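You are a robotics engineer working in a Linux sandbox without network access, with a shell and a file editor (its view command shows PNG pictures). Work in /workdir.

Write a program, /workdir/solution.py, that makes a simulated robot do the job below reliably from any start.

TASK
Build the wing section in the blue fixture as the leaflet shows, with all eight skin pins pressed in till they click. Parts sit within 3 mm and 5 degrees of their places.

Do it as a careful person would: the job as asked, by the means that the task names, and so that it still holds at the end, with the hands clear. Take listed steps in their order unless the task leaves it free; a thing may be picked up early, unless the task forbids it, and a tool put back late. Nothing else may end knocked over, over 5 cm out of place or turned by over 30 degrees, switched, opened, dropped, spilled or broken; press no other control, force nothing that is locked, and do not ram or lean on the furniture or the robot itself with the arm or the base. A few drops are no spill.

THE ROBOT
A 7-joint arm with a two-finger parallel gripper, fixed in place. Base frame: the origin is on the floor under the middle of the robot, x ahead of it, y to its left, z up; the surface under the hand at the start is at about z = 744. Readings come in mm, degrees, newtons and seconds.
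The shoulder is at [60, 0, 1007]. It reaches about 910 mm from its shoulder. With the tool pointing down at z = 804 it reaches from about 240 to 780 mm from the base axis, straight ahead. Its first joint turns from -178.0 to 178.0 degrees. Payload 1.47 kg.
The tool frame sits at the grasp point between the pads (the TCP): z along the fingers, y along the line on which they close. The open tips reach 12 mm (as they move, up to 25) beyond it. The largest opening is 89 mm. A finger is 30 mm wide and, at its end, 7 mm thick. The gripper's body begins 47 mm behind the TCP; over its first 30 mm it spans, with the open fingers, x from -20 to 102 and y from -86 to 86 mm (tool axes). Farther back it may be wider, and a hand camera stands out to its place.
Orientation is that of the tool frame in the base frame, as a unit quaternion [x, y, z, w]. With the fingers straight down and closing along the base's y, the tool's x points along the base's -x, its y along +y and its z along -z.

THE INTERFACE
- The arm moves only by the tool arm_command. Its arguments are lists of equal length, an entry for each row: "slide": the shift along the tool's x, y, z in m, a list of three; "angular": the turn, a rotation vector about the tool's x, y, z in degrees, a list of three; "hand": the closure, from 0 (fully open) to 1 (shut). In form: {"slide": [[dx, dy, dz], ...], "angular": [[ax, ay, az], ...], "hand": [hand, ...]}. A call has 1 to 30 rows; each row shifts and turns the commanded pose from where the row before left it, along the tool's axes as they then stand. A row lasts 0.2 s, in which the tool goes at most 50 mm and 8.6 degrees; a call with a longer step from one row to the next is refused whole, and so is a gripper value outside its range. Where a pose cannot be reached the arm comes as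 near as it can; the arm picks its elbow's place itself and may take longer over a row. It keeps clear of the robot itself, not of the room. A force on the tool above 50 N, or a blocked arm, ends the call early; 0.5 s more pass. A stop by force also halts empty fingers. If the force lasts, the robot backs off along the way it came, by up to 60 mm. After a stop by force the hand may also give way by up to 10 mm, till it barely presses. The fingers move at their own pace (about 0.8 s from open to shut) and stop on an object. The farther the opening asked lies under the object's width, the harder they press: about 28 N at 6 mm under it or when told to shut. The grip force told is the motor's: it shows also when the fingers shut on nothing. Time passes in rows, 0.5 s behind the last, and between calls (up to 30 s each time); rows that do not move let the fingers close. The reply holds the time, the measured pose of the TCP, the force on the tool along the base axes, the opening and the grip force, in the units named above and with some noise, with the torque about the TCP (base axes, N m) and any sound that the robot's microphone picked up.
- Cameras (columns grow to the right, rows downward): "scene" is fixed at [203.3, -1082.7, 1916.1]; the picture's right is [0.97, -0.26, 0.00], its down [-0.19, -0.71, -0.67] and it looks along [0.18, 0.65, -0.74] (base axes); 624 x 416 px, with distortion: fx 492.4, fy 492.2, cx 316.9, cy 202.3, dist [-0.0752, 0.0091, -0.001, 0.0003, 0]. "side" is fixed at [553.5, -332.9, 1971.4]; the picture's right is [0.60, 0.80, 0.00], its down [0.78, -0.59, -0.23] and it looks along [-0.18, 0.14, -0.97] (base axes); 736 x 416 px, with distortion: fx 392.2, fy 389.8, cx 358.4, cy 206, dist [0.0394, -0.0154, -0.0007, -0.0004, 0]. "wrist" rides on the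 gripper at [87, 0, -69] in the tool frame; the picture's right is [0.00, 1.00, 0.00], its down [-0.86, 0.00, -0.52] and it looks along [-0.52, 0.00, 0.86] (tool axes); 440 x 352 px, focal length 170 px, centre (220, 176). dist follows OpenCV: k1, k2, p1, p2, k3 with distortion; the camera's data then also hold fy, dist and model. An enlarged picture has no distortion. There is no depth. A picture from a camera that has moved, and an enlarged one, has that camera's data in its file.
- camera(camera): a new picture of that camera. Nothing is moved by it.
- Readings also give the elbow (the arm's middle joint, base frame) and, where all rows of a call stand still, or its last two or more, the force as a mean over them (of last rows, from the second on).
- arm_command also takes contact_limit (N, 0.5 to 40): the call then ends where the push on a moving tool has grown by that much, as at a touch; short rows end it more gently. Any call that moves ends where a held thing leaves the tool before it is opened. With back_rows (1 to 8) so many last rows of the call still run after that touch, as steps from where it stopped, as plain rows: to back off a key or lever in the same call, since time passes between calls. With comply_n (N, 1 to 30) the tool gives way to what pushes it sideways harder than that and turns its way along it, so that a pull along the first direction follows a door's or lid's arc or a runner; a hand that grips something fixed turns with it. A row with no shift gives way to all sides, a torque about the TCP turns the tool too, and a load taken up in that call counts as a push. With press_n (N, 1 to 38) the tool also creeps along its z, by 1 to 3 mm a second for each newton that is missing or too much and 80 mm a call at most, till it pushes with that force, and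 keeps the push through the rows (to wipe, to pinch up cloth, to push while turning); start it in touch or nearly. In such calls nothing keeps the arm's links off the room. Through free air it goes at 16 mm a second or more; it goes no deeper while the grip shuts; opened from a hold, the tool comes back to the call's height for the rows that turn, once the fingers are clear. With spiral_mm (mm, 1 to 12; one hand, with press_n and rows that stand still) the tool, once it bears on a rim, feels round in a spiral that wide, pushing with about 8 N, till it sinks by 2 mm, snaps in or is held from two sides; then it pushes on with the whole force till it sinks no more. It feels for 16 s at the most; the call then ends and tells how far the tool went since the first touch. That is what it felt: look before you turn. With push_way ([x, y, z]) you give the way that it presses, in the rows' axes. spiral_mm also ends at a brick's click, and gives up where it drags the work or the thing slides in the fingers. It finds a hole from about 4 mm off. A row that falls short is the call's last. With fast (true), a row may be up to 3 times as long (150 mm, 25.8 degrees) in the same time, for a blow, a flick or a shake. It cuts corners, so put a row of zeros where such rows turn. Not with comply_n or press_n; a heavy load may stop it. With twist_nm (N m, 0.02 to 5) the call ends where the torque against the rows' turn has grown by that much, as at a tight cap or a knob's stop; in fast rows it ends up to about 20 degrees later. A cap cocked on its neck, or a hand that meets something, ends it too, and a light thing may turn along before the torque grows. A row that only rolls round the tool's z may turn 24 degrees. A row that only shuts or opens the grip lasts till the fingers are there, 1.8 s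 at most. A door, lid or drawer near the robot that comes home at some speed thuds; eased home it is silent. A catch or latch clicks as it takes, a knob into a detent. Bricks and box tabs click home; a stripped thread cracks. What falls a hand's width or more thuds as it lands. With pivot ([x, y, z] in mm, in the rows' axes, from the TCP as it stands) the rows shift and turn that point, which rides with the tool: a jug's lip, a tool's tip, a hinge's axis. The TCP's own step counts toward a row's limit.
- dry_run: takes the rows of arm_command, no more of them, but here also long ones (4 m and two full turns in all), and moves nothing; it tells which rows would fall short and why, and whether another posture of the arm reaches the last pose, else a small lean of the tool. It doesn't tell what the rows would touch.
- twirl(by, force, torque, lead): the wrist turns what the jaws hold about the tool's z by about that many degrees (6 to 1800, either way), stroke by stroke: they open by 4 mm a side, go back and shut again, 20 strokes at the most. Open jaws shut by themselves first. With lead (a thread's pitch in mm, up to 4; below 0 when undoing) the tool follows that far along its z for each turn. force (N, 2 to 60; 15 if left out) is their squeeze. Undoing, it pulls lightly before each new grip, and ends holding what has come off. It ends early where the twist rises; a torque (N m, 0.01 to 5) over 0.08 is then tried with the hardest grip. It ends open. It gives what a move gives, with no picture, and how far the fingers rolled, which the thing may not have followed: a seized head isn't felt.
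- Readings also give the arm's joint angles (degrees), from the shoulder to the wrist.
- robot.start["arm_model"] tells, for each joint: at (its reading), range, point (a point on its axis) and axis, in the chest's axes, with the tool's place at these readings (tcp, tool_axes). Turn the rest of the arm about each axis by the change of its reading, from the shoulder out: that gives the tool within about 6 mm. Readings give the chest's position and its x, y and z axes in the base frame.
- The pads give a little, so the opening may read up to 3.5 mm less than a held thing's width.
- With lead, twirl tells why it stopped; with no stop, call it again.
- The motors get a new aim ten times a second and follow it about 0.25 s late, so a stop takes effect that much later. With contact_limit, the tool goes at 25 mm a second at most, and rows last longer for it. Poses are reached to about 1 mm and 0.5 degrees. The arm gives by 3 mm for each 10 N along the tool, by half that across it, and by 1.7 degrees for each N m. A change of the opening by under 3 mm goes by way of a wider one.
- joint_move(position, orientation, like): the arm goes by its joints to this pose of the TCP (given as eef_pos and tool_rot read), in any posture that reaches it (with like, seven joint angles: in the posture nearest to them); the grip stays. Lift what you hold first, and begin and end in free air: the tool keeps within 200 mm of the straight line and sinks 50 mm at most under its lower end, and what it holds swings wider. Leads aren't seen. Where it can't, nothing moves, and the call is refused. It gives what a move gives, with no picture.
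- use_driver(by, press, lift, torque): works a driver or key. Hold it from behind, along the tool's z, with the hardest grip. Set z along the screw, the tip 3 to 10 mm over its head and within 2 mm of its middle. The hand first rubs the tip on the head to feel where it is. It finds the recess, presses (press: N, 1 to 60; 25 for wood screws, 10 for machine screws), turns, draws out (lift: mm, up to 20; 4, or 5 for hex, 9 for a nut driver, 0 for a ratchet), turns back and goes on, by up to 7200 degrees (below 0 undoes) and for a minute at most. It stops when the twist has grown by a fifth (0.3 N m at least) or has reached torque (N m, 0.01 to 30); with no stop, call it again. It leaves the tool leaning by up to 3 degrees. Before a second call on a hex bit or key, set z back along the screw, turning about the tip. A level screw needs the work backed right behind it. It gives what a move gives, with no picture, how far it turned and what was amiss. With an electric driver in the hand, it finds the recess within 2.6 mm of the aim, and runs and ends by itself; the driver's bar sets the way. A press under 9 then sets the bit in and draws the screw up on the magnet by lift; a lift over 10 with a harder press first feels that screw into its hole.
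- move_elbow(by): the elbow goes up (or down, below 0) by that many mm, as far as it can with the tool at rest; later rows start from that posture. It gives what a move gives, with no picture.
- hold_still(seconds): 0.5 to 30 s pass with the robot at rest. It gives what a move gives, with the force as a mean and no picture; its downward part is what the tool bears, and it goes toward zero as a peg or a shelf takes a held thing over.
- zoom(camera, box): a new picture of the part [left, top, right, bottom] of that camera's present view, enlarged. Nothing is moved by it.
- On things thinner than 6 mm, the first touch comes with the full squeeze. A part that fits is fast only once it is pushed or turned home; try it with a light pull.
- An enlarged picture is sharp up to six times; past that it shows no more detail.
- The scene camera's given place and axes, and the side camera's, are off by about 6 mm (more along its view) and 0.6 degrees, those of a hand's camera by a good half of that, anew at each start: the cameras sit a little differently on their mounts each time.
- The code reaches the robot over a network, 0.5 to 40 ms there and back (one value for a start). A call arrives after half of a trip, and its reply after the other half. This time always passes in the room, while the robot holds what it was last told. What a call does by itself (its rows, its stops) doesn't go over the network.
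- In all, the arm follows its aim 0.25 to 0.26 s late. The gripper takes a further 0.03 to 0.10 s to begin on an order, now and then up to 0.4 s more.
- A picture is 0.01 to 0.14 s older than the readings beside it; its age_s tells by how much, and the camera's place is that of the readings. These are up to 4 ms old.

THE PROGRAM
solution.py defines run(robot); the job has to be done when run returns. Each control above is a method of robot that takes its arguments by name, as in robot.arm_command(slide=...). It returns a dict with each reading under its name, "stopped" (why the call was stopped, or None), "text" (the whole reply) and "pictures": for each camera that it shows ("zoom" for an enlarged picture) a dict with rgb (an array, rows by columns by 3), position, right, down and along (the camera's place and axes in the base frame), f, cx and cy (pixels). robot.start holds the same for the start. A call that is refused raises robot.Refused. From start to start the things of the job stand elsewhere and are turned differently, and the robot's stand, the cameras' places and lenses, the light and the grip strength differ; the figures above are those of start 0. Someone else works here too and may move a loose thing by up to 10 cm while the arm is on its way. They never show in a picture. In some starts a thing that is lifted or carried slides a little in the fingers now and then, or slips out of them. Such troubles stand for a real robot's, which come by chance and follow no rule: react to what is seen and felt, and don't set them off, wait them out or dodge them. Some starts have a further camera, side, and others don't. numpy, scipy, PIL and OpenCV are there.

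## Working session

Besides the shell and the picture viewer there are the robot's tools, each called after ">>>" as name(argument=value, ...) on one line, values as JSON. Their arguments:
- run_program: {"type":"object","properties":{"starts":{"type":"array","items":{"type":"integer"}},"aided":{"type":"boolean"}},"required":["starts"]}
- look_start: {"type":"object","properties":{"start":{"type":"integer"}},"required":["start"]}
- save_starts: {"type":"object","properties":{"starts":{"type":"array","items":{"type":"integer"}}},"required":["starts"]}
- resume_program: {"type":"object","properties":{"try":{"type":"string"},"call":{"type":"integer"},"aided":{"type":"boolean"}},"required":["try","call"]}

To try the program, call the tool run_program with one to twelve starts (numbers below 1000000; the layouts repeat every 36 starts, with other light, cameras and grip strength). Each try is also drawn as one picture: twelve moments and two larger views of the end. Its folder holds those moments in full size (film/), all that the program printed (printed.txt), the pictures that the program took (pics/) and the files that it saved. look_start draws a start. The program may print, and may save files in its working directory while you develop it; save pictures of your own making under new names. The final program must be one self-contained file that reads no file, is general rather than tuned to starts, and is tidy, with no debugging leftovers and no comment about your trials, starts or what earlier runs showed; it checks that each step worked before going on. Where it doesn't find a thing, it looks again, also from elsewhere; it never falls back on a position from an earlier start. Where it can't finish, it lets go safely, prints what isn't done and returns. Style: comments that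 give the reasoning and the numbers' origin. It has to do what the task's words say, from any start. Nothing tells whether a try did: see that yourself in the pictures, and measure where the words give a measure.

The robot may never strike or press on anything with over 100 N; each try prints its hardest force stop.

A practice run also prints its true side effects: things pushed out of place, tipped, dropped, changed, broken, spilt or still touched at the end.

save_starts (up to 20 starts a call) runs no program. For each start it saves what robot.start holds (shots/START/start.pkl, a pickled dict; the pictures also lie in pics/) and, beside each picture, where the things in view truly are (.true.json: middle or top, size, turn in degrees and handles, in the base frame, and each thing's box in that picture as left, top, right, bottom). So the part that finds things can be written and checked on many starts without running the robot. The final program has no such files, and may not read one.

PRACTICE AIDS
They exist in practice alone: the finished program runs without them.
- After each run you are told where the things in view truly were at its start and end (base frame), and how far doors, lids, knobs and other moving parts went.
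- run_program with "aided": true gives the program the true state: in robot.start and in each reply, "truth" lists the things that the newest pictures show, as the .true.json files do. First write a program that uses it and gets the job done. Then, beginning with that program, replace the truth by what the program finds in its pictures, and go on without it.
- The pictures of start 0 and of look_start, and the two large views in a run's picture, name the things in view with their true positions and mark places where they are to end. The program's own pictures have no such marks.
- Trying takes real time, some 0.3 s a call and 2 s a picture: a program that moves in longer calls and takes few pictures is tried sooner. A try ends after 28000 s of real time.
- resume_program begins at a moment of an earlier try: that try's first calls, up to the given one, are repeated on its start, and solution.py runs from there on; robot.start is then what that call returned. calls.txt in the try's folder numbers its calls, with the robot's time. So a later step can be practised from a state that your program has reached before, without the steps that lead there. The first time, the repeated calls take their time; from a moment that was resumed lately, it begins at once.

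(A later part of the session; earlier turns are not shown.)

```bash
cd /workdir; cat src/50_scene.py
```

```text
# ---------------------------------------------------------------- what is where

BENCH_Z = 744  # the task's figure for the surface; the fixture's fit then measures it
CAMERA_AT = np.array([87.0, 0, -69])  # the hand camera in the tool's frame, from the task
MOUNT_SLACK = (4, 4, 6, 0.6, 0.6, 0.6)  # how far off its stated place it may sit (mm, degrees)
ON_BENCH = (10, 10, 0.3, 0.1, 0.1, 5)  # how a thing that lies flat may differ from where it was last seen


class GiveUp(Exception):
    """The job can't be finished."""


class Part:
    def __init__(self, kind, T):
        self.kind, self.T = kind, T
        self.rest = T  # where it last stood as it should: a safe place to put it back
        self.seat = None  # its seat in the fixture, once it is known to sit there
        self.lost = False  # it isn't at T any more, but likely near there
        self.tried = []  # the sorts of grip that it was taken with, by their costs: another sort is liked better next time
        self.clicked = False  # a pin was heard to snap home

    def middle(self):
        return apply(self.T, self.kind.middle)

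    def askew(self):
        """Whether it lies otherwise than where it last stood properly."""
        d = offset(self.rest, self.T)
        return norm(d[:3]) > 6 or slant(self.T[:3, 2]) > 6


class Scene:
    """The hand camera and the model of the bench that is built from its pictures."""

    def __init__(self, robot, arm):
        self.robot, self.arm = robot, arm
        first = View(robot.start["pictures"]["wrist"])
        self.mount = inv(arm.T) @ first.T  # the camera as stated, in the tool's frame
        self.bias = np.zeros(3)  # between the camera's stated place and the tool's readings, in the base frame
        self.eye = np.eye(4)  # the camera as it really sits, against its stated pose
        self.cast = None
        self.pairs = []
        self.fixture = self.bench = self.extent = self.beyond = self.rack = self.bar = self.stand = None
        self.parts = []
        self.held = None  # the part in the fingers
        self.grip = None  # its pose in the tool's frame

    # ---- pictures

    def picture(self, of=None):
        """A picture from the hand camera, enlarged on the points `of` if there are any."""
        if of is None:
            shot = self.robot.camera(camera="wrist")["pictures"]["wrist"]
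        else:
            wide = self.robot.start["pictures"]["wrist"]
            size = np.array(wide["rgb"].shape[1::-1])
            uv = Camera(self.arm.T @ self.mount @ self.eye, wide["f"], (wide["cx"], wide["cy"]), *size).project(of)
            lo, hi = np.clip(uv.min(0) - 12, 0, size), np.clip(uv.max(0) + 12, 0, size)
            half = size / 2 * np.clip(np.max((hi - lo) / size), 0.25, 1)
            middle = np.clip((lo + hi) / 2, half, size - half)
            shot = self.robot.zoom(camera="wrist", box=np.r_[middle - half, middle + half].round().astype(int).tolist())["pictures"]["zoom"]
        view = View(shot, self.cast)
        view.stated = view.T
        self.pairs.append((self.arm.T, view.stated))
        self.place_view(view)
        devpic(self, view, shot)  #DEV
        return view

    def place_view(self, view):
        view.T = pose(-self.bias) @ view.stated @ self.eye
        view.tool = pose(-self.bias) @ view.stated @ inv(self.mount)
        view.hand = [(hand_shape(round(self.arm.gap)), view.tool)]

    def viewpoint(self, target, distance, yaw, pitch, above=14):
        """A tool pose whose camera sees the target from that far, `above` degrees over the picture's middle.

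        The camera's side of the hand points to the heading yaw, and pitch tips the fingers that way.
        """
        R = (turn("z", yaw) @ turn("y", -pitch) @ turn("x", 180))[:3, :3]
        sight = self.mount[:3, :3] @ (0, -np.sin(np.radians(above)), np.cos(np.radians(above)))
        return pose(target - R @ (CAMERA_AT + distance * sight), R)

    # ---- the model

    def bodies(self, without=()):
        fixed = [(FIXTURE, self.fixture), (DOWELS, self.fixture), (RACK, self.rack), (BAR, self.bar), (STAND, self.stand)]
        loose = [(p.kind.shape, p.T) for p in self.parts if p is not self.held and p not in without and not p.lost]
        return [(shape, T) for shape, T in fixed if T is not None] + loose

    def relief(self, frame, reach, without=()):
        return Relief(self.bodies(without) + [(BENCH, self.bench)], frame, reach)

    def fixture_guesses(self, views, around, reach, count):
        """Poses at which a blue plate of the fixture's size shows in the views."""
        grid = from_above(pose((around[0], around[1], 0)), -reach, reach, -reach, reach, 6)
        z = BENCH_Z + 12
        places = best_places(level_map(views, "blue", grid, z), grid, z, rectangle(120, 149), count)
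        return [T @ shift(-11) if T[:3, 0] @ self.arm.outward(T[:3, 3]) > 0 else T @ turn("z", 180) @ shift(-11) for T in places]

    def confirm_fixture(self, view, near):
        """The fixture's pose if it is in this view. Only the combs and posts tell which way round it is."""
        tries = []
        for guess in self.fixture_guesses([view], near, 400, 1):
            for T in (guess, guess @ shift(22) @ turn("z", 180)):
                T = fit(Shape(PLATE, 5), T, [view], (15, 15, 15, 1, 1, 4), search=(8, 5, 4))[0]
                tries.append(fit(FIXTURE, T, [view], (5, 5, 5, 1, 1, 2), search=(2.5, 2.5))[:2])
        T, score = max(tries, key=lambda t: t[1], default=(None, 0))
        devlog('confirm', [round(t[1], 2) for t in tries])  #DEV
        return pose(T[:3, 3]) @ turn("z", heading(T[:, 0])) if score > 0.65 else None

    def calibrate(self, views):
        """Fit the fixture's pose and the camera's seat on its mount together, and tie the camera to the tool's readings.

        Views from far apart fix the camera's turn; views with the hand turned and tipped fix its shift.
        """
        free = (20, 20, 15, 0, 0, 4)
        T, _, first = fit(Shape(PLATE, 5), self.fixture, views, free, search=(10, 6, 4, 2.5), eye=MOUNT_SLACK)
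        T, score, second = fit(FIXTURE, T, views, free, search=(2.5,) * 4, eye=MOUNT_SLACK)
        self.eye = self.eye @ first @ second
        # stated place = reading + bias + R @ mount; the last three rows lean on the task's figures where the poses say little.
        A = np.vstack([np.c_[tool[:3, :3], np.eye(3)] for tool, _ in self.pairs] + [0.3 * np.eye(3, 6)])
        b = np.concatenate([stated[:3, 3] - tool[:3, 3] for tool, stated in self.pairs] + [0.3 * CAMERA_AT])
        solution = np.linalg.lstsq(A, b, rcond=None)[0]
        turned = Rotation.from_matrix([tool[:3, :3].T @ stated[:3, :3] for tool, stated in self.pairs]).mean()
        self.fixture = pose(self.bias - solution[3:]) @ T
        self.bench = self.fixture @ shift(z=-12)
        self.mount, self.bias = pose(solution[:3], turned.as_matrix()), solution[3:]
        self.cast = np.median([view.wood_cast() for view in views], 0)
        for view in views:
            self.place_view(view)
            view.cast, view.maps = self.cast, {}
        devlog('calib', self.fixture[:3, 3], heading(self.fixture[:, 0]), score, offset(np.eye(4), self.eye), solution)  #DEV
        return score

    def find_bench(self, views):
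        """The bench top's outline: the hull of the wood that joins up with the fixture."""
        grid = from_above(self.bench, -500, 800, -900, 900, 5)
        wood = cv2.morphologyEx((level_map(views, "wood", grid, self.bench[2, 3]) > 0.5).astype(np.uint8), cv2.MORPH_OPEN, np.ones((3, 3)))
        patches = cv2.findContours(cv2.dilate(wood, np.ones((9, 9))), cv2.RETR_EXTERNAL, cv2.CHAIN_APPROX_SIMPLE)[0]
        if not patches:
            raise GiveUp("the bench top can't be made out")
        rim = apply(inv(self.bench), grid.on_level(max(patches, key=cv2.contourArea)[:, 0] + 0.5, self.bench[2, 3]))
        lo, hi = rim.min(0) + 20, rim.max(0) - 20  # less what it was grown by
        self.extent = x0, x1, y0, y1 = lo[0], hi[0], lo[1], hi[1]
        # The grey floor would pass for aluminium, so all that lies beyond the bench's edges is blanked out.
        far = 2000
        self.beyond = Shape([(None, box(*sides, -1, 0)) for sides in ((-far, x0 + 8, -far, far), (x1 - 8, far, -far, far),
                                                                      (-far, far, -far, y0 + 8), (-far, far, y1 - 8, far))])
        devlog('bench', np.array(self.extent))  #DEV

    def search(self, views, shape, colour, outline, height, rests, count, region=None, free=ON_BENCH, without=()):
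        """Find a shape by its colour and outline at some height over the bench.

        rests: its possible poses relative to the outline. Gives (score, pose) pairs, the best first.
        """
        grid = from_above(self.bench, *(region or self.extent), 3)
        z, known, found = self.bench[2, 3] + height, self.bodies(without), []
        field = level_map(views, colour, grid, z, known + [(self.beyond, self.bench)])
        for place in best_places(field, grid, z, outline, count):
            near = sorted(views, key=lambda v: norm(v.T[:3, 3] - place[:3, 3]) / v.f + 9 * ~v.inside(v.project(place[:3, 3]), 20))[:3]
            for rest in rests:
                T, score, _ = fit(shape, place @ shift(z=-height) @ rest, near, free, known, search=(8, 4, 2.5, 2.5))
                found.append((score, T))
        found.sort(key=lambda f: -f[0])
        devlog('search', colour, [(round(s, 2), apply(inv(self.fixture), T[:3, 3]).round()) for s, T in found[:4]])  #DEV
        return found

    def find_stand(self, views):
        """The leaflet's stand, by its white front edge behind the fixture: the one tall thing near the work."""
        rests = [turn("z", a) @ shift(-15) for a in (0, 180)]
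        found = self.search(views, STAND, "white", rectangle(15, 210), 4, rests, 3, (140,) + self.extent[1:])
        self.stand = next((T for score, T in found if T[:3, 0] @ self.bench[:3, 0] > 0 and score > 0.5), None)

    def find_holders(self, views):
        """The rack with its ribs and the bar with its pins, each fitted as one body."""
        if self.rack is None:  # seen from one side the green is smeared, so the neighbouring slots are tried too
            loaded = Shape(sum((placed(RIB_BODY, T) for T in SLOTS), RACK_BODY), 6)
            rests = [turn("z", a) @ shift(-12.5, y) for a in (0, 180) for y in (-30, 0, 30)]
            for score, T in self.search(views, loaded, "green", rectangle(112, 75), 35, rests, 1)[:1]:
                if score > 0.62:
                    self.rack = T
                    self.parts += [Part(RIB, T @ slot) for slot in SLOTS]
        if self.bar is None:
            loaded = Shape(sum((placed(PIN_BODY, T) for T in SOCKETS), BAR_BODY))
            for score, T in self.search(views, loaded, "white", rectangle(146, 14), 20, [np.eye(4)], 4)[:1]:
                if score > 0.62:
                    self.bar = T
                    self.parts += [Part(PIN, T @ socket) for socket in SOCKETS]

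    def find_loose(self, views):
        """The skin, the stringers and the spars where they lie on the bench; each hides from the next search."""
        for kind, outline, height, rest in ((SKIN, np.array(SKIN_OUTLINE, float), 3, 0), (STRINGER, rectangle(122, 6), 8, 6),
                                            (SPAR, rectangle(122, 7), 36, 0)):
            missing = len(kind.seats) - sum(p.kind is kind for p in self.parts)
            if not missing:
                continue
            for score, T in self.search(views, kind.shape, kind.colour, outline, height, [shift(z=rest)], missing + 2):
                twin = any(p.kind is kind and abs(offset(p.T, T)[1]) < 12 and norm(offset(p.T, T)[:3]) < 200 for p in self.parts)
                if missing and score > 0.55 and not twin:
                    self.parts.append(Part(kind, T))
                    missing -= 1

    def missing(self):
        return [kind.name for kind in STEPS if sum(p.kind is kind for p in self.parts) < len(kind.seats)]

    # ---- single parts

    def measure(self, part, T, frame, views, free, spread=None, likely=()):
        """Fit a part to the views, starting at T. Gives its pose and the score.

        free is what it may be off by in the axes of `frame`. Larger moves are tried too: the `likely` ones, and
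        a search within `spread`. They have to fit clearly better, the more so the larger they are.
        """
        local, others = inv(frame) @ T, self.bodies([part])
        shape = part.kind.shape.placed(local)
        fits = [fit(shape, frame, views, free, others, (8, 4, 2.5, 2.5, 2.5))]
        fits += [fit(shape, frame, views, free, others, (2.5, 2.5, 2.5))] if part.kind is SPAR else []
        fits += [fit(shape, frame @ move, views, free, others, (8, 4, 2.5, 2.5)) for move in likely]
        if spread is not None:
            start = scan(shape, part.kind.colour, [frame], spread, views, others)[0]
            fits.append(fit(shape, start, views, free, others, (4, 2.5, 2.5, 2.5)))
        found, score, _ = max(fits, key=lambda f: f[1] - 0.025 * (f is not fits[0]) - 0.001 * norm(offset(frame, f[0])))
        if found is not fits[0][0]: devlog('   scanned', offset(fits[0][0], found), fits[0][1], score)  #DEV
        return found @ local, score

    def in_fingers(self, view):
        """The held part's pose in the tool's frame, and the score.

        The pads fix three of its six freedoms: it can slide along the tool's x and z and turn about y.
        Its weight pulls it down, which is nearly along the camera's view and easily taken for a smaller move.
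        """
        kind, pads = self.held.kind, view.tool @ shift(z=18)
        free = (3, 0.3, 2, 0.15, 2, 2 if kind is SKIN else 0.15)
        spread = (6, 0, 12, 0, 30, 0) if kind is PIN else (50, 0, 8, 0, 15, 10 * (kind is SKIN))
        down = -pads[2, :3] * (1, 0, 1)
        slides = product((6, 12), [0]) if kind is PIN else product((4, 8, 12, 16), (0, -4, 4))
        likely = [pose(slide * down) @ turn("y", pitch) for slide, pitch in slides]
        T, score = self.measure(self.held, view.tool @ self.grip, pads, [view], free, spread, likely)
        return inv(view.tool) @ T, score

    def portrait(self, kind, T, margin=12):
        """A picture enlarged on a part at the pose T."""
        lo, hi = kind.shape.corners.min(0) - margin, kind.shape.corners.max(0) + margin
        return self.picture(apply(T, [(x, y, z) for x in (lo[0], hi[0]) for y in (lo[1], hi[1]) for z in (lo[2], hi[2])]))

    def locate(self, part, views, region, cell, hints):
        """Find a part in any pose within a region of the bench, or at one of the poses hinted at. Gives its pose and the score.

        The long axis of a blob of its colour gives all but the roll about that axis, which is tried in steps.
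        """
        kind, others = part.kind, self.bodies([part]) + [(self.beyond, self.bench)]
        shape = kind.shape.placed(pose(-kind.middle))
        heights = self.bench[2, 3] + np.arange(cell / 2, 125, cell)
        to_axis = inv(frame_along((0, 0, 0), np.eye(3)[kind.axis]))
        rolls = range(0, 360 // len(kind.rolls), 30)
        spread = {PIN: (6, 6, 12, 40, 40, 0), SKIN: (8, 8, 8, 15, 15, 10)}.get(kind, (40, 10, 10, 20, 6, 6))

        def tried(start):
            T, score, _ = fit(shape, start, views, (8, 5, 5, 10, 10, 0 if kind is PIN else 5), others, (6, 4, 2.5, 2.5))
            T = T @ pose(-kind.middle)
            devlog('   blob', apply(inv(self.fixture), T[:3, 3]).round(), T[:3, 2], score)  #DEV
            sunk = apply(T, kind.shape.points)[:, 2].min() < self.bench[2, 3] - 5
            return score * (not sunk) - 0.1 * (kind is PIN and T[2, 2] < -0.7), T  # a pin hardly stands on its head

        found = [tried(T @ pose(kind.middle)) for T in hints]
        for blob in unexplained(views, "red" if kind is SKIN else kind.colour, others, from_above(self.bench, *region, cell), heights):
            if kind is SKIN:  # much on the bench is white, but only its knob is red
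                groups = [[pose(blob.mean(0) - (0, 0, 13)) @ turn("z", a) for a in range(0, 180, 15)]]
            else:
                axis = np.linalg.eigh(np.cov(blob.T))[1][:, 2] if len(blob) > 3 else np.array([1.0, 0, 0])
                groups = [[frame_along(blob.mean(0), s * axis) @ turn("z", roll) @ to_axis for roll in rolls] for s in (1, -1)]
            if kind is PIN:  # so small a blob may be too round to show an axis
                groups += [[pose(blob.mean(0)) @ turn("z", a + half) @ turn("y", 90) for a in range(0, 180, 20)] for half in (0, 180)]
            found += [tried(T) for guesses in groups for T in scan(shape, kind.colour, guesses, spread, views, others, keep=2)]
            if max(score for score, _ in found) > 0.85:
                break
        best, T = max(found, key=lambda pair: pair[0])
        if kind is SPAR and best < 0.85:  # over white things its ends don't show by their colour
            found += [tried(T @ shift(along) @ pose(kind.middle)) for along in range(-60, 61, 6)]
            best, T = max(found, key=lambda pair: pair[0])
        # Of the poses that look the same, name the one whose top points up most. Lying flat is likeliest.
        T = max((T @ turn("xyz"[kind.axis], roll) for roll in kind.rolls), key=lambda S: S[2, 2] - (kind is PIN) * S[2, 0])
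        flat = self.laid_flat(kind, T)
        flat, score = self.measure(part, flat, pose(apply(flat, kind.middle)), views, (5, 5, 1, 0.1, 0.1, 3))
        devlog('   flat', score, best)  #DEV
        if score > best - 0.04 and norm(offset(flat, self.laid_flat(kind, flat))) < 2.5 and abs(flat[2, kind.axis]) < 0.1:
            return self.laid_flat(kind, flat), score
        return T, best

    def laid_flat(self, kind, T):
        """The nearest pose in which the part lies flat on the bench."""
        up = np.eye(3)[np.argmax(abs(T[2, :3]))]
        axis = np.cross(up * np.sign(T[2, :3] @ up), T[2, :3])
        flat = T @ pose(kind.middle) @ nudge(np.r_[0, 0, 0, unit(axis) * np.degrees(np.arcsin(norm(axis)))]) @ pose(-kind.middle)
        return shift(z=self.bench[2, 3] - apply(flat, kind.shape.points)[:, 2].min()) @ flat

    def on_bench(self, points, margin):
        x, y, _ = apply(inv(self.bench), points).T
        x0, x1, y0, y1 = self.extent
        return min(x.min() - x0, x1 - x.max(), y.min() - y0, y1 - y.max()) > margin

    def on_fixture(self, part):
        return np.all(abs(apply(inv(self.fixture), part.middle())[:2] - (11, 0)) < (121, 150))

    def strays(self):
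        return [p for p in self.parts if p.seat is None and p.askew()]

    @staticmethod
    def covered(points, parts):
        """Whether one of these parts lies over any of the points."""
        return bool(parts) and Relief([(p.kind.shape, p.T) for p in parts], pose(points.mean(0)), 150).room(points, 0) < 0
```

```bash
cd /workdir; sed -n 1,400p src/60_job.py
```

```text
# ---------------------------------------------------------------- the job

LOOK_HEIGHT = 110  # from this far over its grip the camera sees a whole part
CARRY = 85  # a carried part's underside goes this high over the fixture's plate: 20 over the dowels
TOUCH = 8  # N; ends a descent, well under the 16 N at which a part slides in the fingers
HOME = 4.5  # the guides stop a misplaced part 7 mm or more above its seat; its height in the hand is good to 3
MOST_TRIES, MOST_SETBACKS = 70, 12  # the 18 parts take 18 tries if all goes well
MOST_GRASPS = 7  # a part that has been taken so often is moved about no more
# Where to try next when a part lands on its guides; their chamfers catch about 2 mm.
FEEL = [(0, 0), (0, 0), (1.5, 0), (-1.5, 0), (0, 1.5), (0, -1.5)]


class Grasp:
    """A plan for one part: the grip, the opening, the way up from there, and the pose to bring it to."""

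    def __init__(self, part, grip, opening, up, run_up, cost):
        self.part, self.grip, self.opening, self.up, self.run_up, self.cost = part, grip, opening, up, run_up, cost
        self.goal = self.purpose = None  # "seat", "stand" (a slot to take it from afresh) or "aside" (on the bench)
        self.outcome = None  # how a part that is put aside will come to rest

    def above(self, distance):
        """The tool's pose on its way to the grip. It comes straight down but for the run-up, which saves reach."""
        slanted = min(distance, self.run_up)
        return pose(slanted * self.up) @ shift(z=distance - slanted) @ self.part.T @ self.grip.start


class Job:
    def __init__(self, robot):
        self.robot = robot
        self.arm = Arm(robot)
        self.scene = Scene(robot, self.arm)
        self.width = 0  # of the held part between the pads
        self.setbacks = 0

    # ---- getting about

    def travel(self, goal):
        """Go by the joints to a pose in free air, by way of a point further in or higher up if something is in the way."""
        arm, scene = self.arm, self.scene
        q_goal = arm.posture(goal)
        if q_goal is None:
            raise Setback("a pose is out of reach")
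        route = [(goal, q_goal)]
        if scene.bench is not None:
            relief, points = scene.relief(scene.bench, 700), hand_points(np.eye(4), arm.gap)[::3]
            if scene.held:
                points = np.vstack([points, apply(scene.grip, scene.held.kind.shape.points[::2])])

            def room(legs):
                stops = [arm.joints] + [q for _, q in legs]
                return min(relief.room(apply(arm.forward(a + s * (b - a))[0], points), 12)
                           for a, b in zip(stops, stops[1:]) for s in np.linspace(0, 1, 14)[1:-1])

            middle, best = arm.forward((arm.joints + q_goal) / 2)[0], room(route)
            for inward, up in ((0, 50), (80, 20), (80, 90), (160, 40), (160, 140), (100, 220), (220, 240)):
                if best > 8:
                    break
                via = pose(-inward * arm.outward(middle[:3, 3]) + (0, 0, up)) @ middle
                if arm.reaches(via):
                    detour = [(via, arm.posture(via)), (goal, q_goal)]
                    if room(detour) > best:
                        route, best = detour, room(detour)
            if len(route) > 1 or best < 8: devlog('route', len(route), best)  #DEV
        devdrop(self, 'travel', route)  #DEV
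        for T, q in route:
            arm.swing(T, q)
            if arm.stopped:
                raise Setback("stopped on the way: " + arm.stopped)

    def look(self, target, distance, yaw, pitch):
        """Take the camera to a viewpoint, or to the nearest one that the arm reaches with room to spare (if any)."""
        arm, scene = self.arm, self.scene
        T = scene.viewpoint(target, distance, yaw, pitch)
        relief = scene.stand is not None and scene.relief(scene.bench, 700)
        for inward, up in sorted(((i, u) for i in range(-180, 400, 30) for u in (0, 50, 100, 160)), key=norm):
            at = pose(-inward * arm.outward(T[:3, 3]) + (0, 0, up)) @ T
            if arm.reaches(at) and (not relief or relief.room(hand_points(at, arm.gap), 20) > 25):
                return self.travel(at)

    # ---- finding things

    def find_fixture(self):
        """The start's pictures give places to look at; failing those, the camera sweeps the space in front of the robot."""
        scene, arm = self.scene, self.arm
        views = [View(picture) for picture in self.robot.start["pictures"].values()]
        places = [T[:3, 3] for T in scene.fixture_guesses(views, (400, 0), 650, 2)]
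        places = [p for p in places if 250 < norm(p[:2]) < 850]
        places += [apply(turn("z", a), (480, 0, BENCH_Z)) for a in (0, 45, -45, 90, -90)]
        arm.fingers(0)  # shut fingers hide least
        for place in places:
            self.look(place, 420, heading(arm.outward(place)), 12)
            view = scene.picture()
            scene.fixture = scene.confirm_fixture(view, place)
            if scene.fixture is not None:
                return view
        raise GiveUp("the blue fixture is nowhere to be seen")

    def survey(self):
        """Look the bench over from above the stand's top, then the fixture from close by, and list the parts."""
        scene = self.scene
        views = [self.find_fixture()]
        F, yaw = scene.fixture, heading(scene.fixture[:, 0])
        for y in (420, 200, -200, -420):
            self.look(apply(F, (110, y, -12)), 440, yaw, 16)
            views += [scene.picture(), scene.picture(apply(F, [(-180, y, 0), (220, y, 0)]))]
        scene.calibrate(views)
        scene.find_bench(views)
        scene.find_stand(views)
        for turned, pitch in ((0, 15), (90, -13), (-90, -13), (0, -13)):
            self.look(apply(scene.fixture, (10, 0, 0)), 290, yaw + turned, pitch)
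            views.append(scene.picture(apply(scene.fixture, FIXTURE.corners)))
        if scene.calibrate(views) < 0.7:
            raise GiveUp("the fixture doesn't match its pictures well enough to work on")
        scene.find_holders(views)
        scene.find_loose(views)
        for x, y in ((0, -400), (0, 420), (280, -400), (280, 420), (-60, -200), (-60, 200)):
            if scene.missing():
                self.look(apply(F, (x, y, -12)), 400, yaw, 5 + x / 12)
                views += [scene.picture(), scene.picture(apply(F, [(x - 180, y, 0), (x + 180, y, 0)]))]
                scene.find_bench(views)
                scene.find_holders(views)
                scene.find_loose(views)
        if scene.missing():
            raise GiveUp("not found: " + ", ".join(scene.missing()))

    def views_of(self, target, distance, radius):
        """Pictures of a spot from four sides, each some 30 degrees off the vertical where the arm allows."""
        yaw, views = heading(self.arm.outward(target)), []
        around = target + radius * np.array([(1, 0, 0), (-1, 0, 0), (0, 1, 0), (0, -1, 0)])
        for turned, pitch in ((70, -12), (0, -10), (0, 30), (-70, -12)):
            self.look(target, distance, yaw + turned, pitch)
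            views.append(self.scene.picture(around))
        return views

    def overview(self):
        """Pictures that together show each place on the bench at least twice."""
        bench, views = self.scene.bench, []
        for x, y in ((-40, -450), (200, -450), (200, -150), (-40, -150), (-40, 150), (200, 150), (200, 450), (-40, 450)):
            self.look(apply(bench, (x, y, 0)), 400, heading(bench[:, 0]), 5 + x / 12)
            views.append(self.scene.picture())
        return views

    def hunt(self, part):
        """Search for a lost part: where it was last known, then all over the bench; and measure it from close by."""
        scene, kind = self.scene, part.kind
        self.arm.fingers(0)
        radius = 50 if kind is PIN else 150
        for everywhere in (False, True):
            if everywhere:
                T, score = scene.locate(part, self.overview(), scene.extent, 4, [part.T, part.rest])
            else:
                x, y = np.clip(apply(inv(scene.bench), part.middle())[:2], scene.extent[::2], scene.extent[1::2])
                views = self.views_of(apply(scene.bench, (x, y, 20)), 330, radius + 100)
                T, score = scene.locate(part, views, square(x, y, 240), 3, [part.T, part.rest])
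            for leeway in (25, np.inf):  # close-ups that were aimed beside it are taken again
                if score < 0.3:
                    break
                aim = apply(T, kind.middle)
                views = self.views_of(aim, 170 + radius / 2, max(radius, 90))
                T, score = scene.locate(part, views, square(*apply(inv(scene.bench), aim)[:2], radius), 2 if kind is PIN else 3, [T])
                devlog('hunt', kind.name, apply(inv(scene.fixture), T[:3, 3]), T[:3, 2], score); devtruth(self, part, T)  #DEV
                if score > kind.proof and norm(apply(T, kind.middle) - aim) < leeway:
                    part.T, part.lost = T, False
                    if slant(T[:3, 2]) < 0.1 and kind not in (RIB, PIN):
                        part.rest = T
                    return
        print(f"A {kind.name} has gone astray and can't be found")
        scene.parts.remove(part)

    # ---- taking a part

    def awkwardness(self, T):
        """A cost for a hand that is tilted, or turned away from the pose with its camera outward."""
        turned = heading(T[..., 0]) - heading(self.arm.outward(T[..., :3, 3]))
        return slant(-T[..., 2]) / 8 + abs((turned + 180) % 360 - 180) / 200

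    def grasps(self, parts, grips):
        """All ways to take one of these parts for which the hand has room and reach, the best first."""
        arm, scene, options, ready = self.arm, self.scene, [], []

        @lru_cache(maxsize=None)
        def relief(part, *up):
            return scene.relief(frame_along(part.middle(), np.array(up)), 300)

        for part in parts:
            if part.askew() or not scene.covered(apply(part.T, part.kind.ridge), scene.strays()):
                starts = part.T @ np.array([grip.start for grip in grips])
                options += [(cost + grip.cost + 3 * part.tried.count(grip.cost), part, grip)
                            for cost, grip, lean in zip(self.awkwardness(starts), grips, slant(-starts[..., 2])) if lean < grip.steepest]
        for cost, part, grip in sorted(options, key=lambda option: option[0]):
            while ready and ready[0].cost <= cost:
                yield ready.pop(0)
            T = part.T @ grip.start
            if not arm.stretches_to(T):
                continue
            # The hand comes the steepest way that keeps the part between the open fingers.
            up = unit(np.round(25 * ((0, 0, 1) - T[2, 1] * T[:3, 1])) / 25)
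            # (opening to spare, room beside the fingers, cost): a finger's place is good to 1.5 mm.
            for spare, margin, penalty in ((14, 5, 0), (10, 3, 0.5), (7, 2, 1.5), (5, 1, 3.5)):
                opening = min(grip.span + spare, FULL_GAP)
                if relief(part, *up).room(hand_points(T, opening), margin) > 0.5:
                    for run_up in (60, 40, 20):
                        grasp = Grasp(part, grip, opening, up, run_up, cost + penalty)
                        if (all(arm.reaches(grasp.above(distance)) for distance in (LOOK_HEIGHT, run_up, 0))
                                and relief(part, 0, 0, 1).room(hand_points(grasp.above(run_up), opening), margin) > 0.5):
                            ready = sorted(ready + [grasp], key=lambda grasp: grasp.cost)
                            break
                    break
        yield from ready

    def targets(self, part, seat):
        """Where a part may be set in upright, as (pose, relief round it, cost, purpose).

        Its seat, unless a stray part lies there; and for a fallen rib the rack's free slots, to be taken afresh from.
        """
        scene, kind = self.scene, part.kind
        places = [(seat, 0, "seat", scene.strays())]
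        if kind is RIB and part.askew():
            places += [(scene.rack @ slot @ way, 3, "stand", scene.parts) for slot in SLOTS for way in (np.eye(4), shift(20) @ turn("z", 180))]
        return [(T, scene.relief(level(T), 260, [part]), cost, purpose) for T, cost, purpose, others in places
                if not scene.covered(apply(T, kind.ridge - (0, 0, kind.top)), [p for p in others if p is not part])]

    def plan(self, targets):
        """The best way to take a part so that the hand also has room at one of that part's targets."""
        arm, best, best_cost = self.arm, None, np.inf
        parts = [part for part in targets if targets[part]]
        for grasp in self.grasps(parts, parts[0].kind.grips) if parts else []:
            if grasp.cost >= best_cost:
                break
            kind = grasp.part.kind
            for (target, relief, extra, purpose), same in product(targets[grasp.part], kind.turns):
                there = target @ same @ grasp.grip.T
                short = self.shortfall(relief, there, grasp.grip.width)
                cost = grasp.cost + extra + (short > 0) + self.awkwardness(there) / 2
                if short <= kind.early and cost < best_cost and arm.reaches(there) and arm.reaches(shift(z=70) @ there):
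                    best, best_cost, grasp.goal, grasp.purpose = grasp, cost, target @ same, purpose
        return best

    def places_for(self, grasp):
        """Where a part might be moved to, near places first: the poses that it passes on the bench, and how it comes to rest."""
        scene, part, kind = self.scene, grasp.part, grasp.part.kind
        if grasp.grip.drag:
            for distance in (30, 60, 100, 150):
                for way in circle(0, 0, 1, 12):
                    yield [shift(*(s * way)) @ part.T for s in range(5, distance + 1, 5)], shift(*(distance * way)) @ part.T
            return
        flat = scene.laid_flat(kind, part.T)
        flat = turn("z", -heading(flat[:, kind.axis])) @ shift(*-apply(flat, kind.middle)[:2], -scene.bench[2, 3]) @ flat
        if kind is RIB and abs(flat[2, 1]) > 0.9:  # on its side: across the rack's teeth, a finger gets under its edge
            for y, yaw in product((-60, 60, -45, 45, -25, 25, 0), (0, 180)):
                T = scene.rack @ shift(10, y, TEETH_TOP) @ turn("z", yaw) @ flat
                yield [T], T
        if kind is SPAR and abs(flat[2, 1]) > 0.9:
            # Let go with its middle 6 mm beyond the rack's edge, it tips over and leans there at 45 degrees, top up.
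            flat = turn("z", 90 - heading(flat[:, 2])) @ flat
            for x, side in product((10, 40, -20), (0, 180)):
                edge = scene.rack @ shift(x) @ turn("z", side) @ shift(0, -84, TEETH_TOP)
                yield [edge @ shift(0, -6) @ flat], edge @ turn("x", 45) @ shift(0, -12.4) @ flat
        x0, x1, y0, y1 = scene.extent
        spots = np.random.default_rng(0).uniform((x0, y0, 0, 0), (x1, y1, 360, 500), (20000, 4))  # x, y, heading, luck
        distance = norm(spots[:, :2] - apply(inv(scene.bench), part.middle())[:2], axis=1)
        for x, y, yaw, _ in spots[np.argsort(distance + spots[:, 3])]:
            T = scene.bench @ shift(x, y) @ turn("z", yaw) @ flat
            yield [T], T

    def plan_aside(self, part, targets):
        """For a part that can't be taken as it lies: a way to move it to where it can be, or at least off the fixture."""
        arm, scene, kind, now, fallback = self.arm, self.scene, part.kind, part.T, None
        relief = scene.relief(scene.bench, 700, [part])
        liftable = [grip for grip in kind.handles if not grip.drag]
        for grasp in list(islice(self.grasps([part], kind.handles + (kind.grips if part.askew() else [])), 4)):
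            body = np.vstack([kind.shape.points, hand_points(grasp.grip.T, grasp.opening)])
            trials = 0
            for path, outcome in self.places_for(grasp):
                goal, T = path[-1], path[-1] @ grasp.grip.T
                points = apply(goal, kind.shape.points[::3])
                if (relief.room(points, 3 if grasp.grip.drag else 8) < -1 or not scene.on_bench(points, 25)
                        or any(relief.room(apply(S, body), 0) < -1 for S in path)
                        or not (arm.reaches(T) and arm.reaches(shift(z=100) @ T))):
                    continue
                part.T, trials = outcome, trials + 1
                works = self.plan({part: targets}) or grasp.grip.drag and next(self.grasps([part], liftable), None)
                part.T = now
                grasp = copy(grasp)
                grasp.goal, grasp.outcome, grasp.purpose = goal, outcome, "aside"
                if works:
                    return grasp
                fallback = fallback or grasp
                if trials == 60:
                    break
        return fallback if scene.on_fixture(part) else None

    def choose(self, kind, seat):
        """The next grasp. A stray part goes first where that can be done: more parts round it would only box it in."""
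        loose = [p for p in self.scene.parts if p.kind is kind and p.seat is None]
        for askew in (True, False):
            targets = {part: self.targets(part, seat) for part in loose if part.askew() == askew}
            asides = (self.plan_aside(part, targets[part]) for part in targets if len(part.tried) < MOST_GRASPS)
            grasp = self.plan(targets) or next(filter(None, asides), None)
            if grasp:
                return grasp
        raise GiveUp(f"there is no way to take the next {kind.name}")

    @staticmethod
    def shortfall(relief, T, width):
        """How far above the pose T the hand has to stop, to have room for letting go."""
        return max(0, 1.5 - relief.room(hand_points(T, width + 7), 2))

    def approach(self, kind, seat):
        """Choose a grasp, hover over the part and measure it there; it may have been moved since it was last seen."""
        scene = self.scene
        for _ in range(3):
            grasp = self.choose(kind, seat)
            part = grasp.part
            devgrasp(self, grasp)  #DEV
            self.travel(grasp.above(LOOK_HEIGHT))
            self.arm.fingers(grasp.opening)
            if part.askew():  # it was just measured from four sides
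                free, spread = (1, 1, 0.3, 0.3, 0.3, 0.5), None
            else:
                free = {PIN: (3, 3, 0.3, 1, 1, 0), RIB: (10, 3, 0.3, 1.5, 0.1, 1)}.get(kind, ON_BENCH)
                spread = None if kind in (PIN, RIB) else (60, 10, 0, 0, 0, 3)
            T, score = scene.measure(part, part.T, level(part.T), [scene.portrait(kind, part.T)], free, spread)
            moved = norm(offset(part.T, T)[:3])
            devlog('hover', kind.name, offset(part.T, T), score); devtruth(self, part, T)  #DEV
            if score < kind.proof + (-0.1 if part.askew() else 0.1):
                part.lost = True
                raise Setback(f"a {kind.name} is not where it was")
            part.rest, part.T = part.rest if part.askew() else T, T
            if moved < 3:
                return grasp
        raise Setback(f"the {kind.name}'s place is uncertain")

    def take(self, grasp):
        """Come down, grip, and see that the part is between the fingers as planned."""
        arm, scene, part, grip = self.arm, self.scene, grasp.part, grasp.grip
        try:
            part.lost = True  # till it is known to be in the hand
            part.tried.append(grip.cost)
            arm.move(grasp.above(60))
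            free = all(arm.move(grasp.above(distance), step=10, contact_limit=TOUCH) for distance in (grasp.run_up, 0))
            if not free and norm(offset(grasp.above(0), arm.T)[:3]) > 2.5:
                raise Setback(f"the fingers met something on the way down to a {part.kind.name}")
            if grip.sink and not arm.stopped:
                arm.move(grasp.above(-grip.sink), step=1, contact_limit=3)
            # The pads square the part up and centre it; only its shift and tilt between them stay as they were.
            slip = offset(grasp.above(0), arm.T) * (1, 0, 1, 0, 1, 0)
            if grip.span > grip.width:  # slowly, so that the part has time to turn
                arm.fingers(grip.width + 3, rows=round((grip.span - grip.width) / 4))
            arm.fingers(0)
            devlog('grasped', arm.gap, arm.force, slip)  #DEV
            if abs(arm.gap - grip.width) > PAD_GIVE:
                raise Setback(f"the fingers shut to {arm.gap} mm, not on the {part.kind.name}")
            scene.held, scene.grip, self.width = part, inv(grip.T @ nudge(slip)), grip.width
            if self.measure_hold() > (10 if grip.span == grip.width else 25):
                raise Setback(f"the {part.kind.name} does not lie between the fingers as planned")
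        except Setback:
            scene.held = None
            arm.fingers(grasp.opening)
            for distance in (grasp.run_up, LOOK_HEIGHT):
                if grasp.above(distance)[2, 3] > arm.aim[2, 3]:
                    arm.move(grasp.above(distance))
            raise
        part.T, part.lost = arm.T @ scene.grip, False

    def lift(self, grasp):
        arm = self.arm
        arm.move(pose(15 * grasp.up) @ arm.aim, step=8)
        self.check_hold()
        if grasp.part.kind is PIN:
            self.glide(grasp.goal[:3, 3])
        arm.rise(self.climb(arm.aim))
        devdrop(self, 'lift')  #DEV
        self.check_hold()

    def glide(self, toward):
        """Carry the held part low over the bench as far as there is room: a pin that falls from higher up bounces away."""
        arm, scene = self.arm, self.scene
        arm.rise(8, step=8)
        devdrop(self, 'socket')  #DEV
        relief = scene.relief(scene.bench, 700)
        points = np.vstack([hand_points(arm.aim, self.width), apply(arm.aim @ scene.grip, scene.held.kind.shape.points)])[::2]
        line, move = (toward - arm.aim[:3, 3]) * (1, 1, 0), np.zeros(3)
        for s in range(10, int(norm(line)), 10):
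            step = s * unit(line)
            if relief.room(points + step, 4 if s < 100 else 35) < 3 or not arm.stretches_to(pose(step) @ arm.aim):
                break
            move = step
        devlog('glide', move, norm(line)); devdrop(self, 'glide', move)  #DEV
        if not arm.move(pose(move) @ arm.aim, step=30):
            raise Setback("stopped on the way: " + arm.stopped)

    def move_aside(self, grasp):
        """Drag or carry the held part to its goal on the bench."""
        arm, scene, part = self.arm, self.scene, grasp.part
        if grasp.grip.drag:
            arm.move(pose(grasp.goal[:3, 3] - part.T[:3, 3] + (0, 0, 1)) @ arm.aim, step=5, contact_limit=15)
        else:
            self.lift(grasp)
            self.carry_over(grasp.goal)
```

```bash
cd /workdir; sed -n 400,900p src/60_job.py
```

```text
            self.carry_over(grasp.goal)
            arm.move(shift(z=12) @ grasp.goal @ inv(scene.grip), step=12)
            arm.rise(-25, step=3, contact_limit=4)
        self.let_go()
        part.T, part.lost = grasp.outcome, True

    def climb(self, T):
        """How far the tool must rise from T for the held part to clear the work. Pins stand 40 mm over the skin."""
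        scene = self.scene
        lowest = min(apply(T @ scene.grip, scene.held.kind.shape.points)[:, 2].min(), hand_points(T, self.width)[:, 2].min())
        return max(15, scene.fixture[2, 3] + CARRY + 20 * (scene.held.kind is PIN) - lowest)

    def holding(self):
        return self.arm.gap > max(self.width - PAD_GIVE, 1.5)

    def check_hold(self):
        if not self.holding():
            raise Setback(f"the {self.scene.held.kind.name} slipped out of the fingers")

    def measure_hold(self):
        """See how the part sits in the fingers, and tell by how many mm that has changed."""
        scene, kind, before = self.scene, self.scene.held.kind, self.scene.grip
        self.check_hold()
        view = scene.portrait(kind, self.arm.T @ before, margin=5)
        scene.grip, score = scene.in_fingers(view)
        devlog('hold', offset(shift(z=18), scene.grip @ inv(before) @ shift(z=18)), score); devtruth(self, scene.held, view.tool @ scene.grip)  #DEV
        return norm(apply(scene.grip, kind.middle) - apply(before, kind.middle))

    # ---- setting it in

    def carry_over(self, target):
        home = target @ inv(self.scene.grip)
        self.travel(shift(z=self.climb(home)) @ home)
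        self.measure_hold()

    def lower(self, target):
        """Bring the held part down into its guides, feeling about where it lands on them. Tells whether it got in."""
        arm, scene, kind = self.arm, self.scene, self.scene.held.kind
        relief = scene.relief(level(target), 260)
        self.carry_over(target)
        arm.snapped = False
        for dx, dy in FEEL:
            home = target @ shift(dx, dy) @ inv(scene.grip)
            short = self.shortfall(relief, home, self.width)
            arm.move(shift(z=kind.lead + 7) @ home, step=12)
            self.check_hold()
            arm.move(shift(z=short or -4) @ home, step=4, contact_limit=TOUCH)
            self.check_hold()
            if kind is PIN and not short and offset(target, arm.T @ scene.grip)[2] < 7:
                for _ in range(2):  # its last 3 mm take about 10 N, and the snap itself may end a push
                    arm.move(shift(z=-8) @ home, step=2, contact_limit=14)
                    devlog('push', offset(target, arm.T @ scene.grip), arm.force, bool(arm.stopped))  #DEV
                    if arm.force[2] > 8:
                        break
            if arm.snapped and kind is PIN:
                return True
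            self.measure_hold()
            d = offset(target, arm.T @ scene.grip)
            devlog('in', (dx, dy), d, 'short', short, arm.force, bool(arm.stopped))  #DEV
            if d[2] < min(short, kind.early) + HOME and slant((arm.T @ scene.grip)[:3, 2]) < (10 if kind is PIN else 3):
                return True
            arm.move(shift(z=kind.lead + 7) @ home, step=6)
            self.measure_hold()
        return False

    def let_go(self):
        arm, scene = self.arm, self.scene
        scene.held.T = arm.T @ scene.grip
        arm.fingers(self.width + 7)
        scene.held = None
        arm.rise(20, step=8)
        arm.rise(max(15, scene.fixture[2, 3] + 130 - hand_points(arm.aim, arm.gap)[:, 2].min()))

    def press(self, part, point, force):
        """Push down on a point of a part with the shut finger tips."""
        arm = self.arm
        arm.fingers(0)
        poses = [level(part.T) @ turn("z", a) @ fingers_down() for a in (0, 180)]
        T = pose(point - part.T[:3, 3]) @ min(poses, key=self.awkwardness)
        self.travel(shift(z=45) @ T)
        arm.move(shift(z=8) @ T, step=12)
        arm.move(shift(z=-22) @ T, step=3, contact_limit=force)
        devlog('press', offset(T, arm.T), arm.force, bool(arm.stopped))  #DEV
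        arm.move(shift(z=70) @ T, step=15)

    def inspect(self, part, seat):
        """Look at a part in its seat from aside, where its height shows. Gives its offset, or None if it isn't there."""
        arm, scene, kind = self.arm, self.scene, part.kind
        arm.fingers(0)
        if kind is PIN:
            self.look(apply(seat, kind.middle), 170, heading(arm.outward(seat[:3, 3])), -15)
        else:
            poses = [seat @ turn("z", a) @ shift(0, y, 130) @ fingers_down() for a in (0, 180) for y in (-100, 100)]
            relief = scene.relief(scene.bench, 400)
            poses = [T for T in poses if arm.reaches(T) and relief.room(hand_points(T, 0), 20) > 25]
            self.travel(min(poses, key=lambda T: abs(arm.posture(T) - arm.joints).max()))
        free = (0.7, 0.7, 4, 2, 2, 0) if kind is PIN else (2, 0.5, 5, 1, 3, 0.3)
        part.T, score = scene.measure(part, seat, seat, [scene.portrait(kind, seat)], free, (4, 1, 20, 0, 8, 0))
        d = offset(seat, part.T)
        devlog('seated', kind.name, d, score); devtruth(self, part)  #DEV
        return d if score > kind.proof and norm(d[:2]) < 3 else None

    def push_home(self, part, seat):
        """See that a part that is in its guides is right down, and push it where it is not."""
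        kind = part.kind
        for pushes in range(4):
            d = self.inspect(part, seat)
            if d is None:
                break
            # A pitch of 1 degree lifts the end of a long part by 2 mm.
            part.clicked |= self.arm.snapped
            if (d[2] < 1 and (part.clicked or pushes > 1)) if kind is PIN else d[2] + 2 * abs(d[4]) < 2.5:
                part.T = part.seat = part.rest = seat
                self.arm.snapped = False
                return
            along = 0 if kind is PIN else np.clip(-20 * d[4], -45, 45)
            self.press(part, apply(part.T, (along, 35 * (kind is SKIN), kind.top)), 20 + 5 * pushes if kind is PIN else 15)
        part.lost = True
        raise Setback(f"the {kind.name} does not sit in its place")

    def tidy_up(self):
        """After a setback: put a part that is still held back where it was taken, or else note where it fell."""
        arm, part = self.arm, self.scene.held
        if part is None:
            return
        if self.holding():
            try:
                arm.rise(self.climb(arm.aim))
                self.lower(part.T)
            except Setback as why:
                print(f"It can't be put back: {why}")
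        if self.holding():
            arm.rise(-200, step=10, contact_limit=4)  # never let go in the air
        self.let_go()
        part.lost = True

    def fit_in(self, kind, seat):
        """Do the next thing that it takes to fill this seat."""
        scene = self.scene
        for part in [p for p in scene.parts if p.lost]:
            self.hunt(part)
        loose = [(p, seat @ same) for p in scene.parts if p.kind is kind and p.seat is None for same in kind.turns]
        if not loose:
            raise GiveUp(f"there is no {kind.name} left")
        part, there = min(loose, key=lambda pair: norm(offset(pair[1], pair[0].T)))
        d = offset(there, part.T)
        if norm(d[:2]) > 3 or slant(part.T[:3, 2]) > 8 or d[2] > kind.lead - 2:  # none stands in the seat's guides yet
            grasp = self.approach(kind, seat)
            for stray in scene.strays():  # it may lean on the part that is taken now
                stray.lost |= norm(stray.middle() - grasp.part.middle()) < 2.5 * kind.shape.points.max() and stray is not grasp.part
            self.take(grasp)
            if grasp.purpose == "aside":
                return self.move_aside(grasp)
            part, there = grasp.part, grasp.goal
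            self.lift(grasp)
            if not self.lower(there):
                if kind is SPAR and len(self.open_seats(SPAR)) == 2:  # till a spar holds them, the ribs can lean
                    self.doubt(RIB)
                raise Setback(f"the {kind.name} won't go into its place")
            self.let_go()
            if grasp.purpose == "stand":
                part.T = part.rest = there
                return
        self.push_home(part, there)

    def doubt(self, kind):
        """Have the seated parts of this kind inspected again."""
        for part in self.scene.parts:
            if part.kind is kind:
                part.seat = None

    def open_seats(self, kind):
        filled = [part.seat[:3, 3] for part in self.scene.parts if part.kind is kind and part.seat is not None]
        seats = [self.scene.fixture @ seat for seat in kind.seats]
        return [seat for seat in seats if not any(norm(seat[:3, 3] - p) < 5 for p in filled)]

    def build(self):
        """Fill the seats in the leaflet's order. After a setback the layer is checked again before it is covered."""
        self.survey()
        shaken = set()
        for _ in range(MOST_TRIES):
            kind = next((kind for kind in STEPS if self.open_seats(kind) or kind in shaken), None)
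            if kind is None:
                return
            if devstop(self, kind): return  #DEV
            if not self.open_seats(kind):
                shaken.remove(kind)
                self.doubt(kind)
            try:
                self.fit_in(kind, self.open_seats(kind)[0])
            except Setback as why:
                print(f"Trying again: {why}")
                devlog('SETBACK', why)  #DEV
                self.setbacks += 1
                self.tidy_up()
                if self.setbacks > MOST_SETBACKS:
                    raise GiveUp("too much has gone wrong") from why
                shaken.add(kind)
        raise GiveUp("the work makes no headway")

    def leave(self):
        """Put down what is still held, and take the hand up and away from the work."""
        self.tidy_up()
        self.arm.rise(80, contact_limit=15)

    def undone(self):
        seated = [part.kind for part in self.scene.parts if part.seat is not None]
        return [f"{len(kind.seats) - seated.count(kind)} x {kind.name}" for kind in STEPS if seated.count(kind) < len(kind.seats)]


def run(robot):
    job = Job(robot)
    try:
        job.build()
    except (GiveUp, Setback, robot.Refused) as why:
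        print(f"Stopping: {why}")
    finally:
        job.leave()
    print("Not in place: " + ", ".join(job.undone()) if job.undone() else "The wing section is built and all eight pins are home.")
```

```bash
cd /workdir; cp -r src old/src_0620; cat dev/devtools.py; cat dev/ed.py; cat dev/lg.sh; cat dev/x_mix.py; cat dev/x_spar.py; ls dev runs
```

```text
# ---- dev only
import pickle,re
np.set_printoptions(suppress=True,linewidth=220,precision=2)
DEV=dict(t=0,n=0,f=None,pics=[])
def devlog(*a):
    s=re.sub(r'[ ()\[\]]+|\.(?=[,\]])',' ',' '.join(('%.2f'%x if isinstance(x,float) else str(x)) for x in a).replace('np.float64','').replace('array','')).replace(' ,',',')
    if DEV.get('echo'): print(s); return
    if DEV['f'] is None: DEV['f']=open('log.txt','w')
    DEV['f'].write('%.1f %s\n'%(DEV['t'],s)); DEV['f'].flush()
def devnote(arm,r):
    DEV['t']=r['time_s']; DEV['truth']=r.get('truth')
    skip=('time_s','eef_pos','tool_rot','contact_force','wrist_torque','finger_gap','gripper_force','joint angles','elbow','chest position','chest axes',"joints allow a turn about the tool's z of",'mean force','stops so far')
    ex=[l for l in r['text'].split('\n') if l.split(':')[0] not in skip and 'as much as was asked' not in l]
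    if ex: devlog('   TEXT',ex)
def devpic(scene,view,shot):
    DEV['n']+=1
    if scene.fixture is not None:
        pickle.dump(dict(t=DEV['t'],shot={k:v for k,v in shot.items() if k!='rgb'},T=view.T,tool=view.tool,gap=scene.arm.gap,cast=view.cast,fixture=scene.fixture,rack=scene.rack,bar=scene.bar,stand=scene.stand,
          parts=[(p.kind.name,p.T,p.seat is not None,p is scene.held) for p in scene.parts],grip=scene.grip,mount=scene.mount,eye=scene.eye,bias=scene.bias,n=DEV['n']),open('views.pkl','ab'))
def devtruth(job,part,T=None):
    T=part.T if T is None else T
    L=[t for t in DEV.get('truth') or [] if t['name'].split()[-1].replace('panel','skin')==part.kind.name]
    if L:
        c=apply(T,{'rib':(11.3,0,25),'spar':(0,0,18),'stringer':(0,0,0),'skin':(0,0,14.5),'pin':(0,0,11.5)}[part.kind.name])
        t=min(L,key=lambda t:norm(t['centre']-c)); devlog('      truth-est',T[:3,:3].T@(t['centre']-c),t['yaw'],t['tilt'])
def devgrasp(job,g):
    direct=g.purpose=='seat'
    F=inv(job.scene.fixture); d=offset(g.grip.T,g.grip.start)
    devlog('plan' if direct else str(g.purpose).upper(), g.part.kind.name, apply(F,g.part.T[:3,3]).round(), 'grip', g.grip.T[:3,3].round(), 'z', g.grip.T[:3,2].round(1), 'w', g.grip.width, 'roll', round(norm(d[3:])), 'slant', round(float(slant(-g.above(0)[:3,2]))), 'open', round(g.opening), 'cost', float(g.cost), *(() if direct or g.goal is None else ('drag' if g.grip.drag else 'carry', apply(F,g.goal[:3,3]).round())))
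DROP=dict(p={},most={},n={},last=None,limit=1500)
def devstop(job,kind):
    if DEV['t']>DROP['limit']: print('DEV TIME LIMIT'); return True
    names=[k.name for k in STEPS]
    return DROP['last'] and names.index(kind.name)>names.index(DROP['last'])
def devdrop(job,where,route=None):
    if 'rng' not in DROP: DROP['rng']=np.random.default_rng(int(abs(np.sum(job.robot.start['pictures']['wrist']['rgb'].astype(np.int64))))+DROP.get('salt',0))
    part=job.scene.held
    if part is None or part.kind.name not in DROP['p']: return
    name=part.kind.name
    if DROP['n'].get(name,0)>=DROP['most'].get(name,1): return
    if id(part) in DROP.setdefault('done',[]) or DROP['rng'].random()>DROP['p'][name]*(dict(lift=.3,socket=0,glide=.8,travel=.8)[where] if name=='pin' else 0.6 if where=='lift' else 1): return
    arm=job.arm; DROP['n'][name]=DROP['n'].get(name,0)+1; DROP['done'].append(id(part))
    if where=='socket': return
    if where=='glide': arm.move(pose(route*DROP['rng'].uniform(0,1))@arm.aim,step=30)
    elif route:
        s=DROP['rng'].uniform(.05,1); q=arm.joints+s*(route[0][1]-arm.joints); T=arm.forward(q)[0]; arm.swing(T,q)
    if name in DROP.get('roll',()):
        P=arm.T@job.scene.grip; arm.move(P@turn('x',DROP['rng'].choice([-35,35]))@inv(P)@arm.aim)
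    devlog('DROP',part.kind.name,where,apply(inv(job.scene.fixture),(arm.T@job.scene.grip)[:3,3]).round())
    arm.fingers(job.width+DROP['rng'].uniform(3,8)); arm.fingers(0); job.check_hold()
def sub(f,a,b):
    f='/workdir/src/'+{'g':'10_geometry','m':'20_models','v':'30_vision','a':'40_arm','s':'50_scene','j':'60_job','h':'00_head'}[f]+'.py'
    s=open(f).read(); assert s.count(a)==1,(s.count(a),f,a); open(f,'w').write(s.replace(a,b))
#!/bin/bash
# usage: lg.sh run_start  [grep -E pattern]
sed -e 's/stopped in row \([0-9]*\): the force on the tool changed.*/STOP/' /workdir/runs/$1/log.txt | grep -E "${2:-.}" | cut -c1-${3:-170}
DROP.update(p=dict(spar=0.7,pin=0.3), most=dict(pin=3), roll=('spar',), limit=2200)
DROP.update(p=dict(spar=1.0), most=dict(spar=1), last='spar', roll=('spar',), limit=1000)
dev:
a2.py
aided.py
ba.py
base.py
build.sh
c1.py
c2.py
c3.py
cal.pkl
cal.py
collect.py
devtools.py
ed.py
f1.py
f2.py
f3.py
f4.py
f5.py
f6.py
f7.py
f8.py
h2.py
holds.py
hunts.py
l1.py
l2.py
l3.py
l4.py
last.py
lg.sh
lib.py
m1.py
m2.py
m3.py
m4.py
mc.py
nat.py
scores.py
sheet.py
slides.py
t1.py
t2.py
t3.py
t4.py
t5.py
t6.py
t7.py
t8.py
t9.py
tools.py
u1.py
u2.py
u3.py
u4.py
u5.py
u6.py
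u7.py
x_mix.py
x_rib.py
x_spar.py

runs:
002_start0
003_start0
004_start0
005_start0
006_start0
007_start0
008_start9
009_start1
009_start13
009_start2
009_start4
009_start7
009_start8
010_start0
010_start1
010_start2
010_start8
011_start1
011_start17
011_start2
011_start4
011_start5
011_start8
012_start36
012_start37
012_start38
012_start39
012_start40
012_start41
012_start42
012_start43
012_start44
012_start45
012_start46
012_start47
013_start48
013_start49
013_start50
013_start51
013_start52
013_start53
013_start54
013_start55
013_start72
013_start77
013_start80
013_start83
014_start108
014_start109
014_start110
014_start111
014_start112
014_start113
014_start114
014_start115
014_start120
014_start121
014_start122
014_start123
015_start144
015_start145
015_start146
015_start147
015_start148
015_start149
015_start150
015_start151
016_start152
016_start153
016_start154
016_start155
016_start156
016_start157
016_start158
016_start159
016_start160
016_start161
016_start162
016_start163
```

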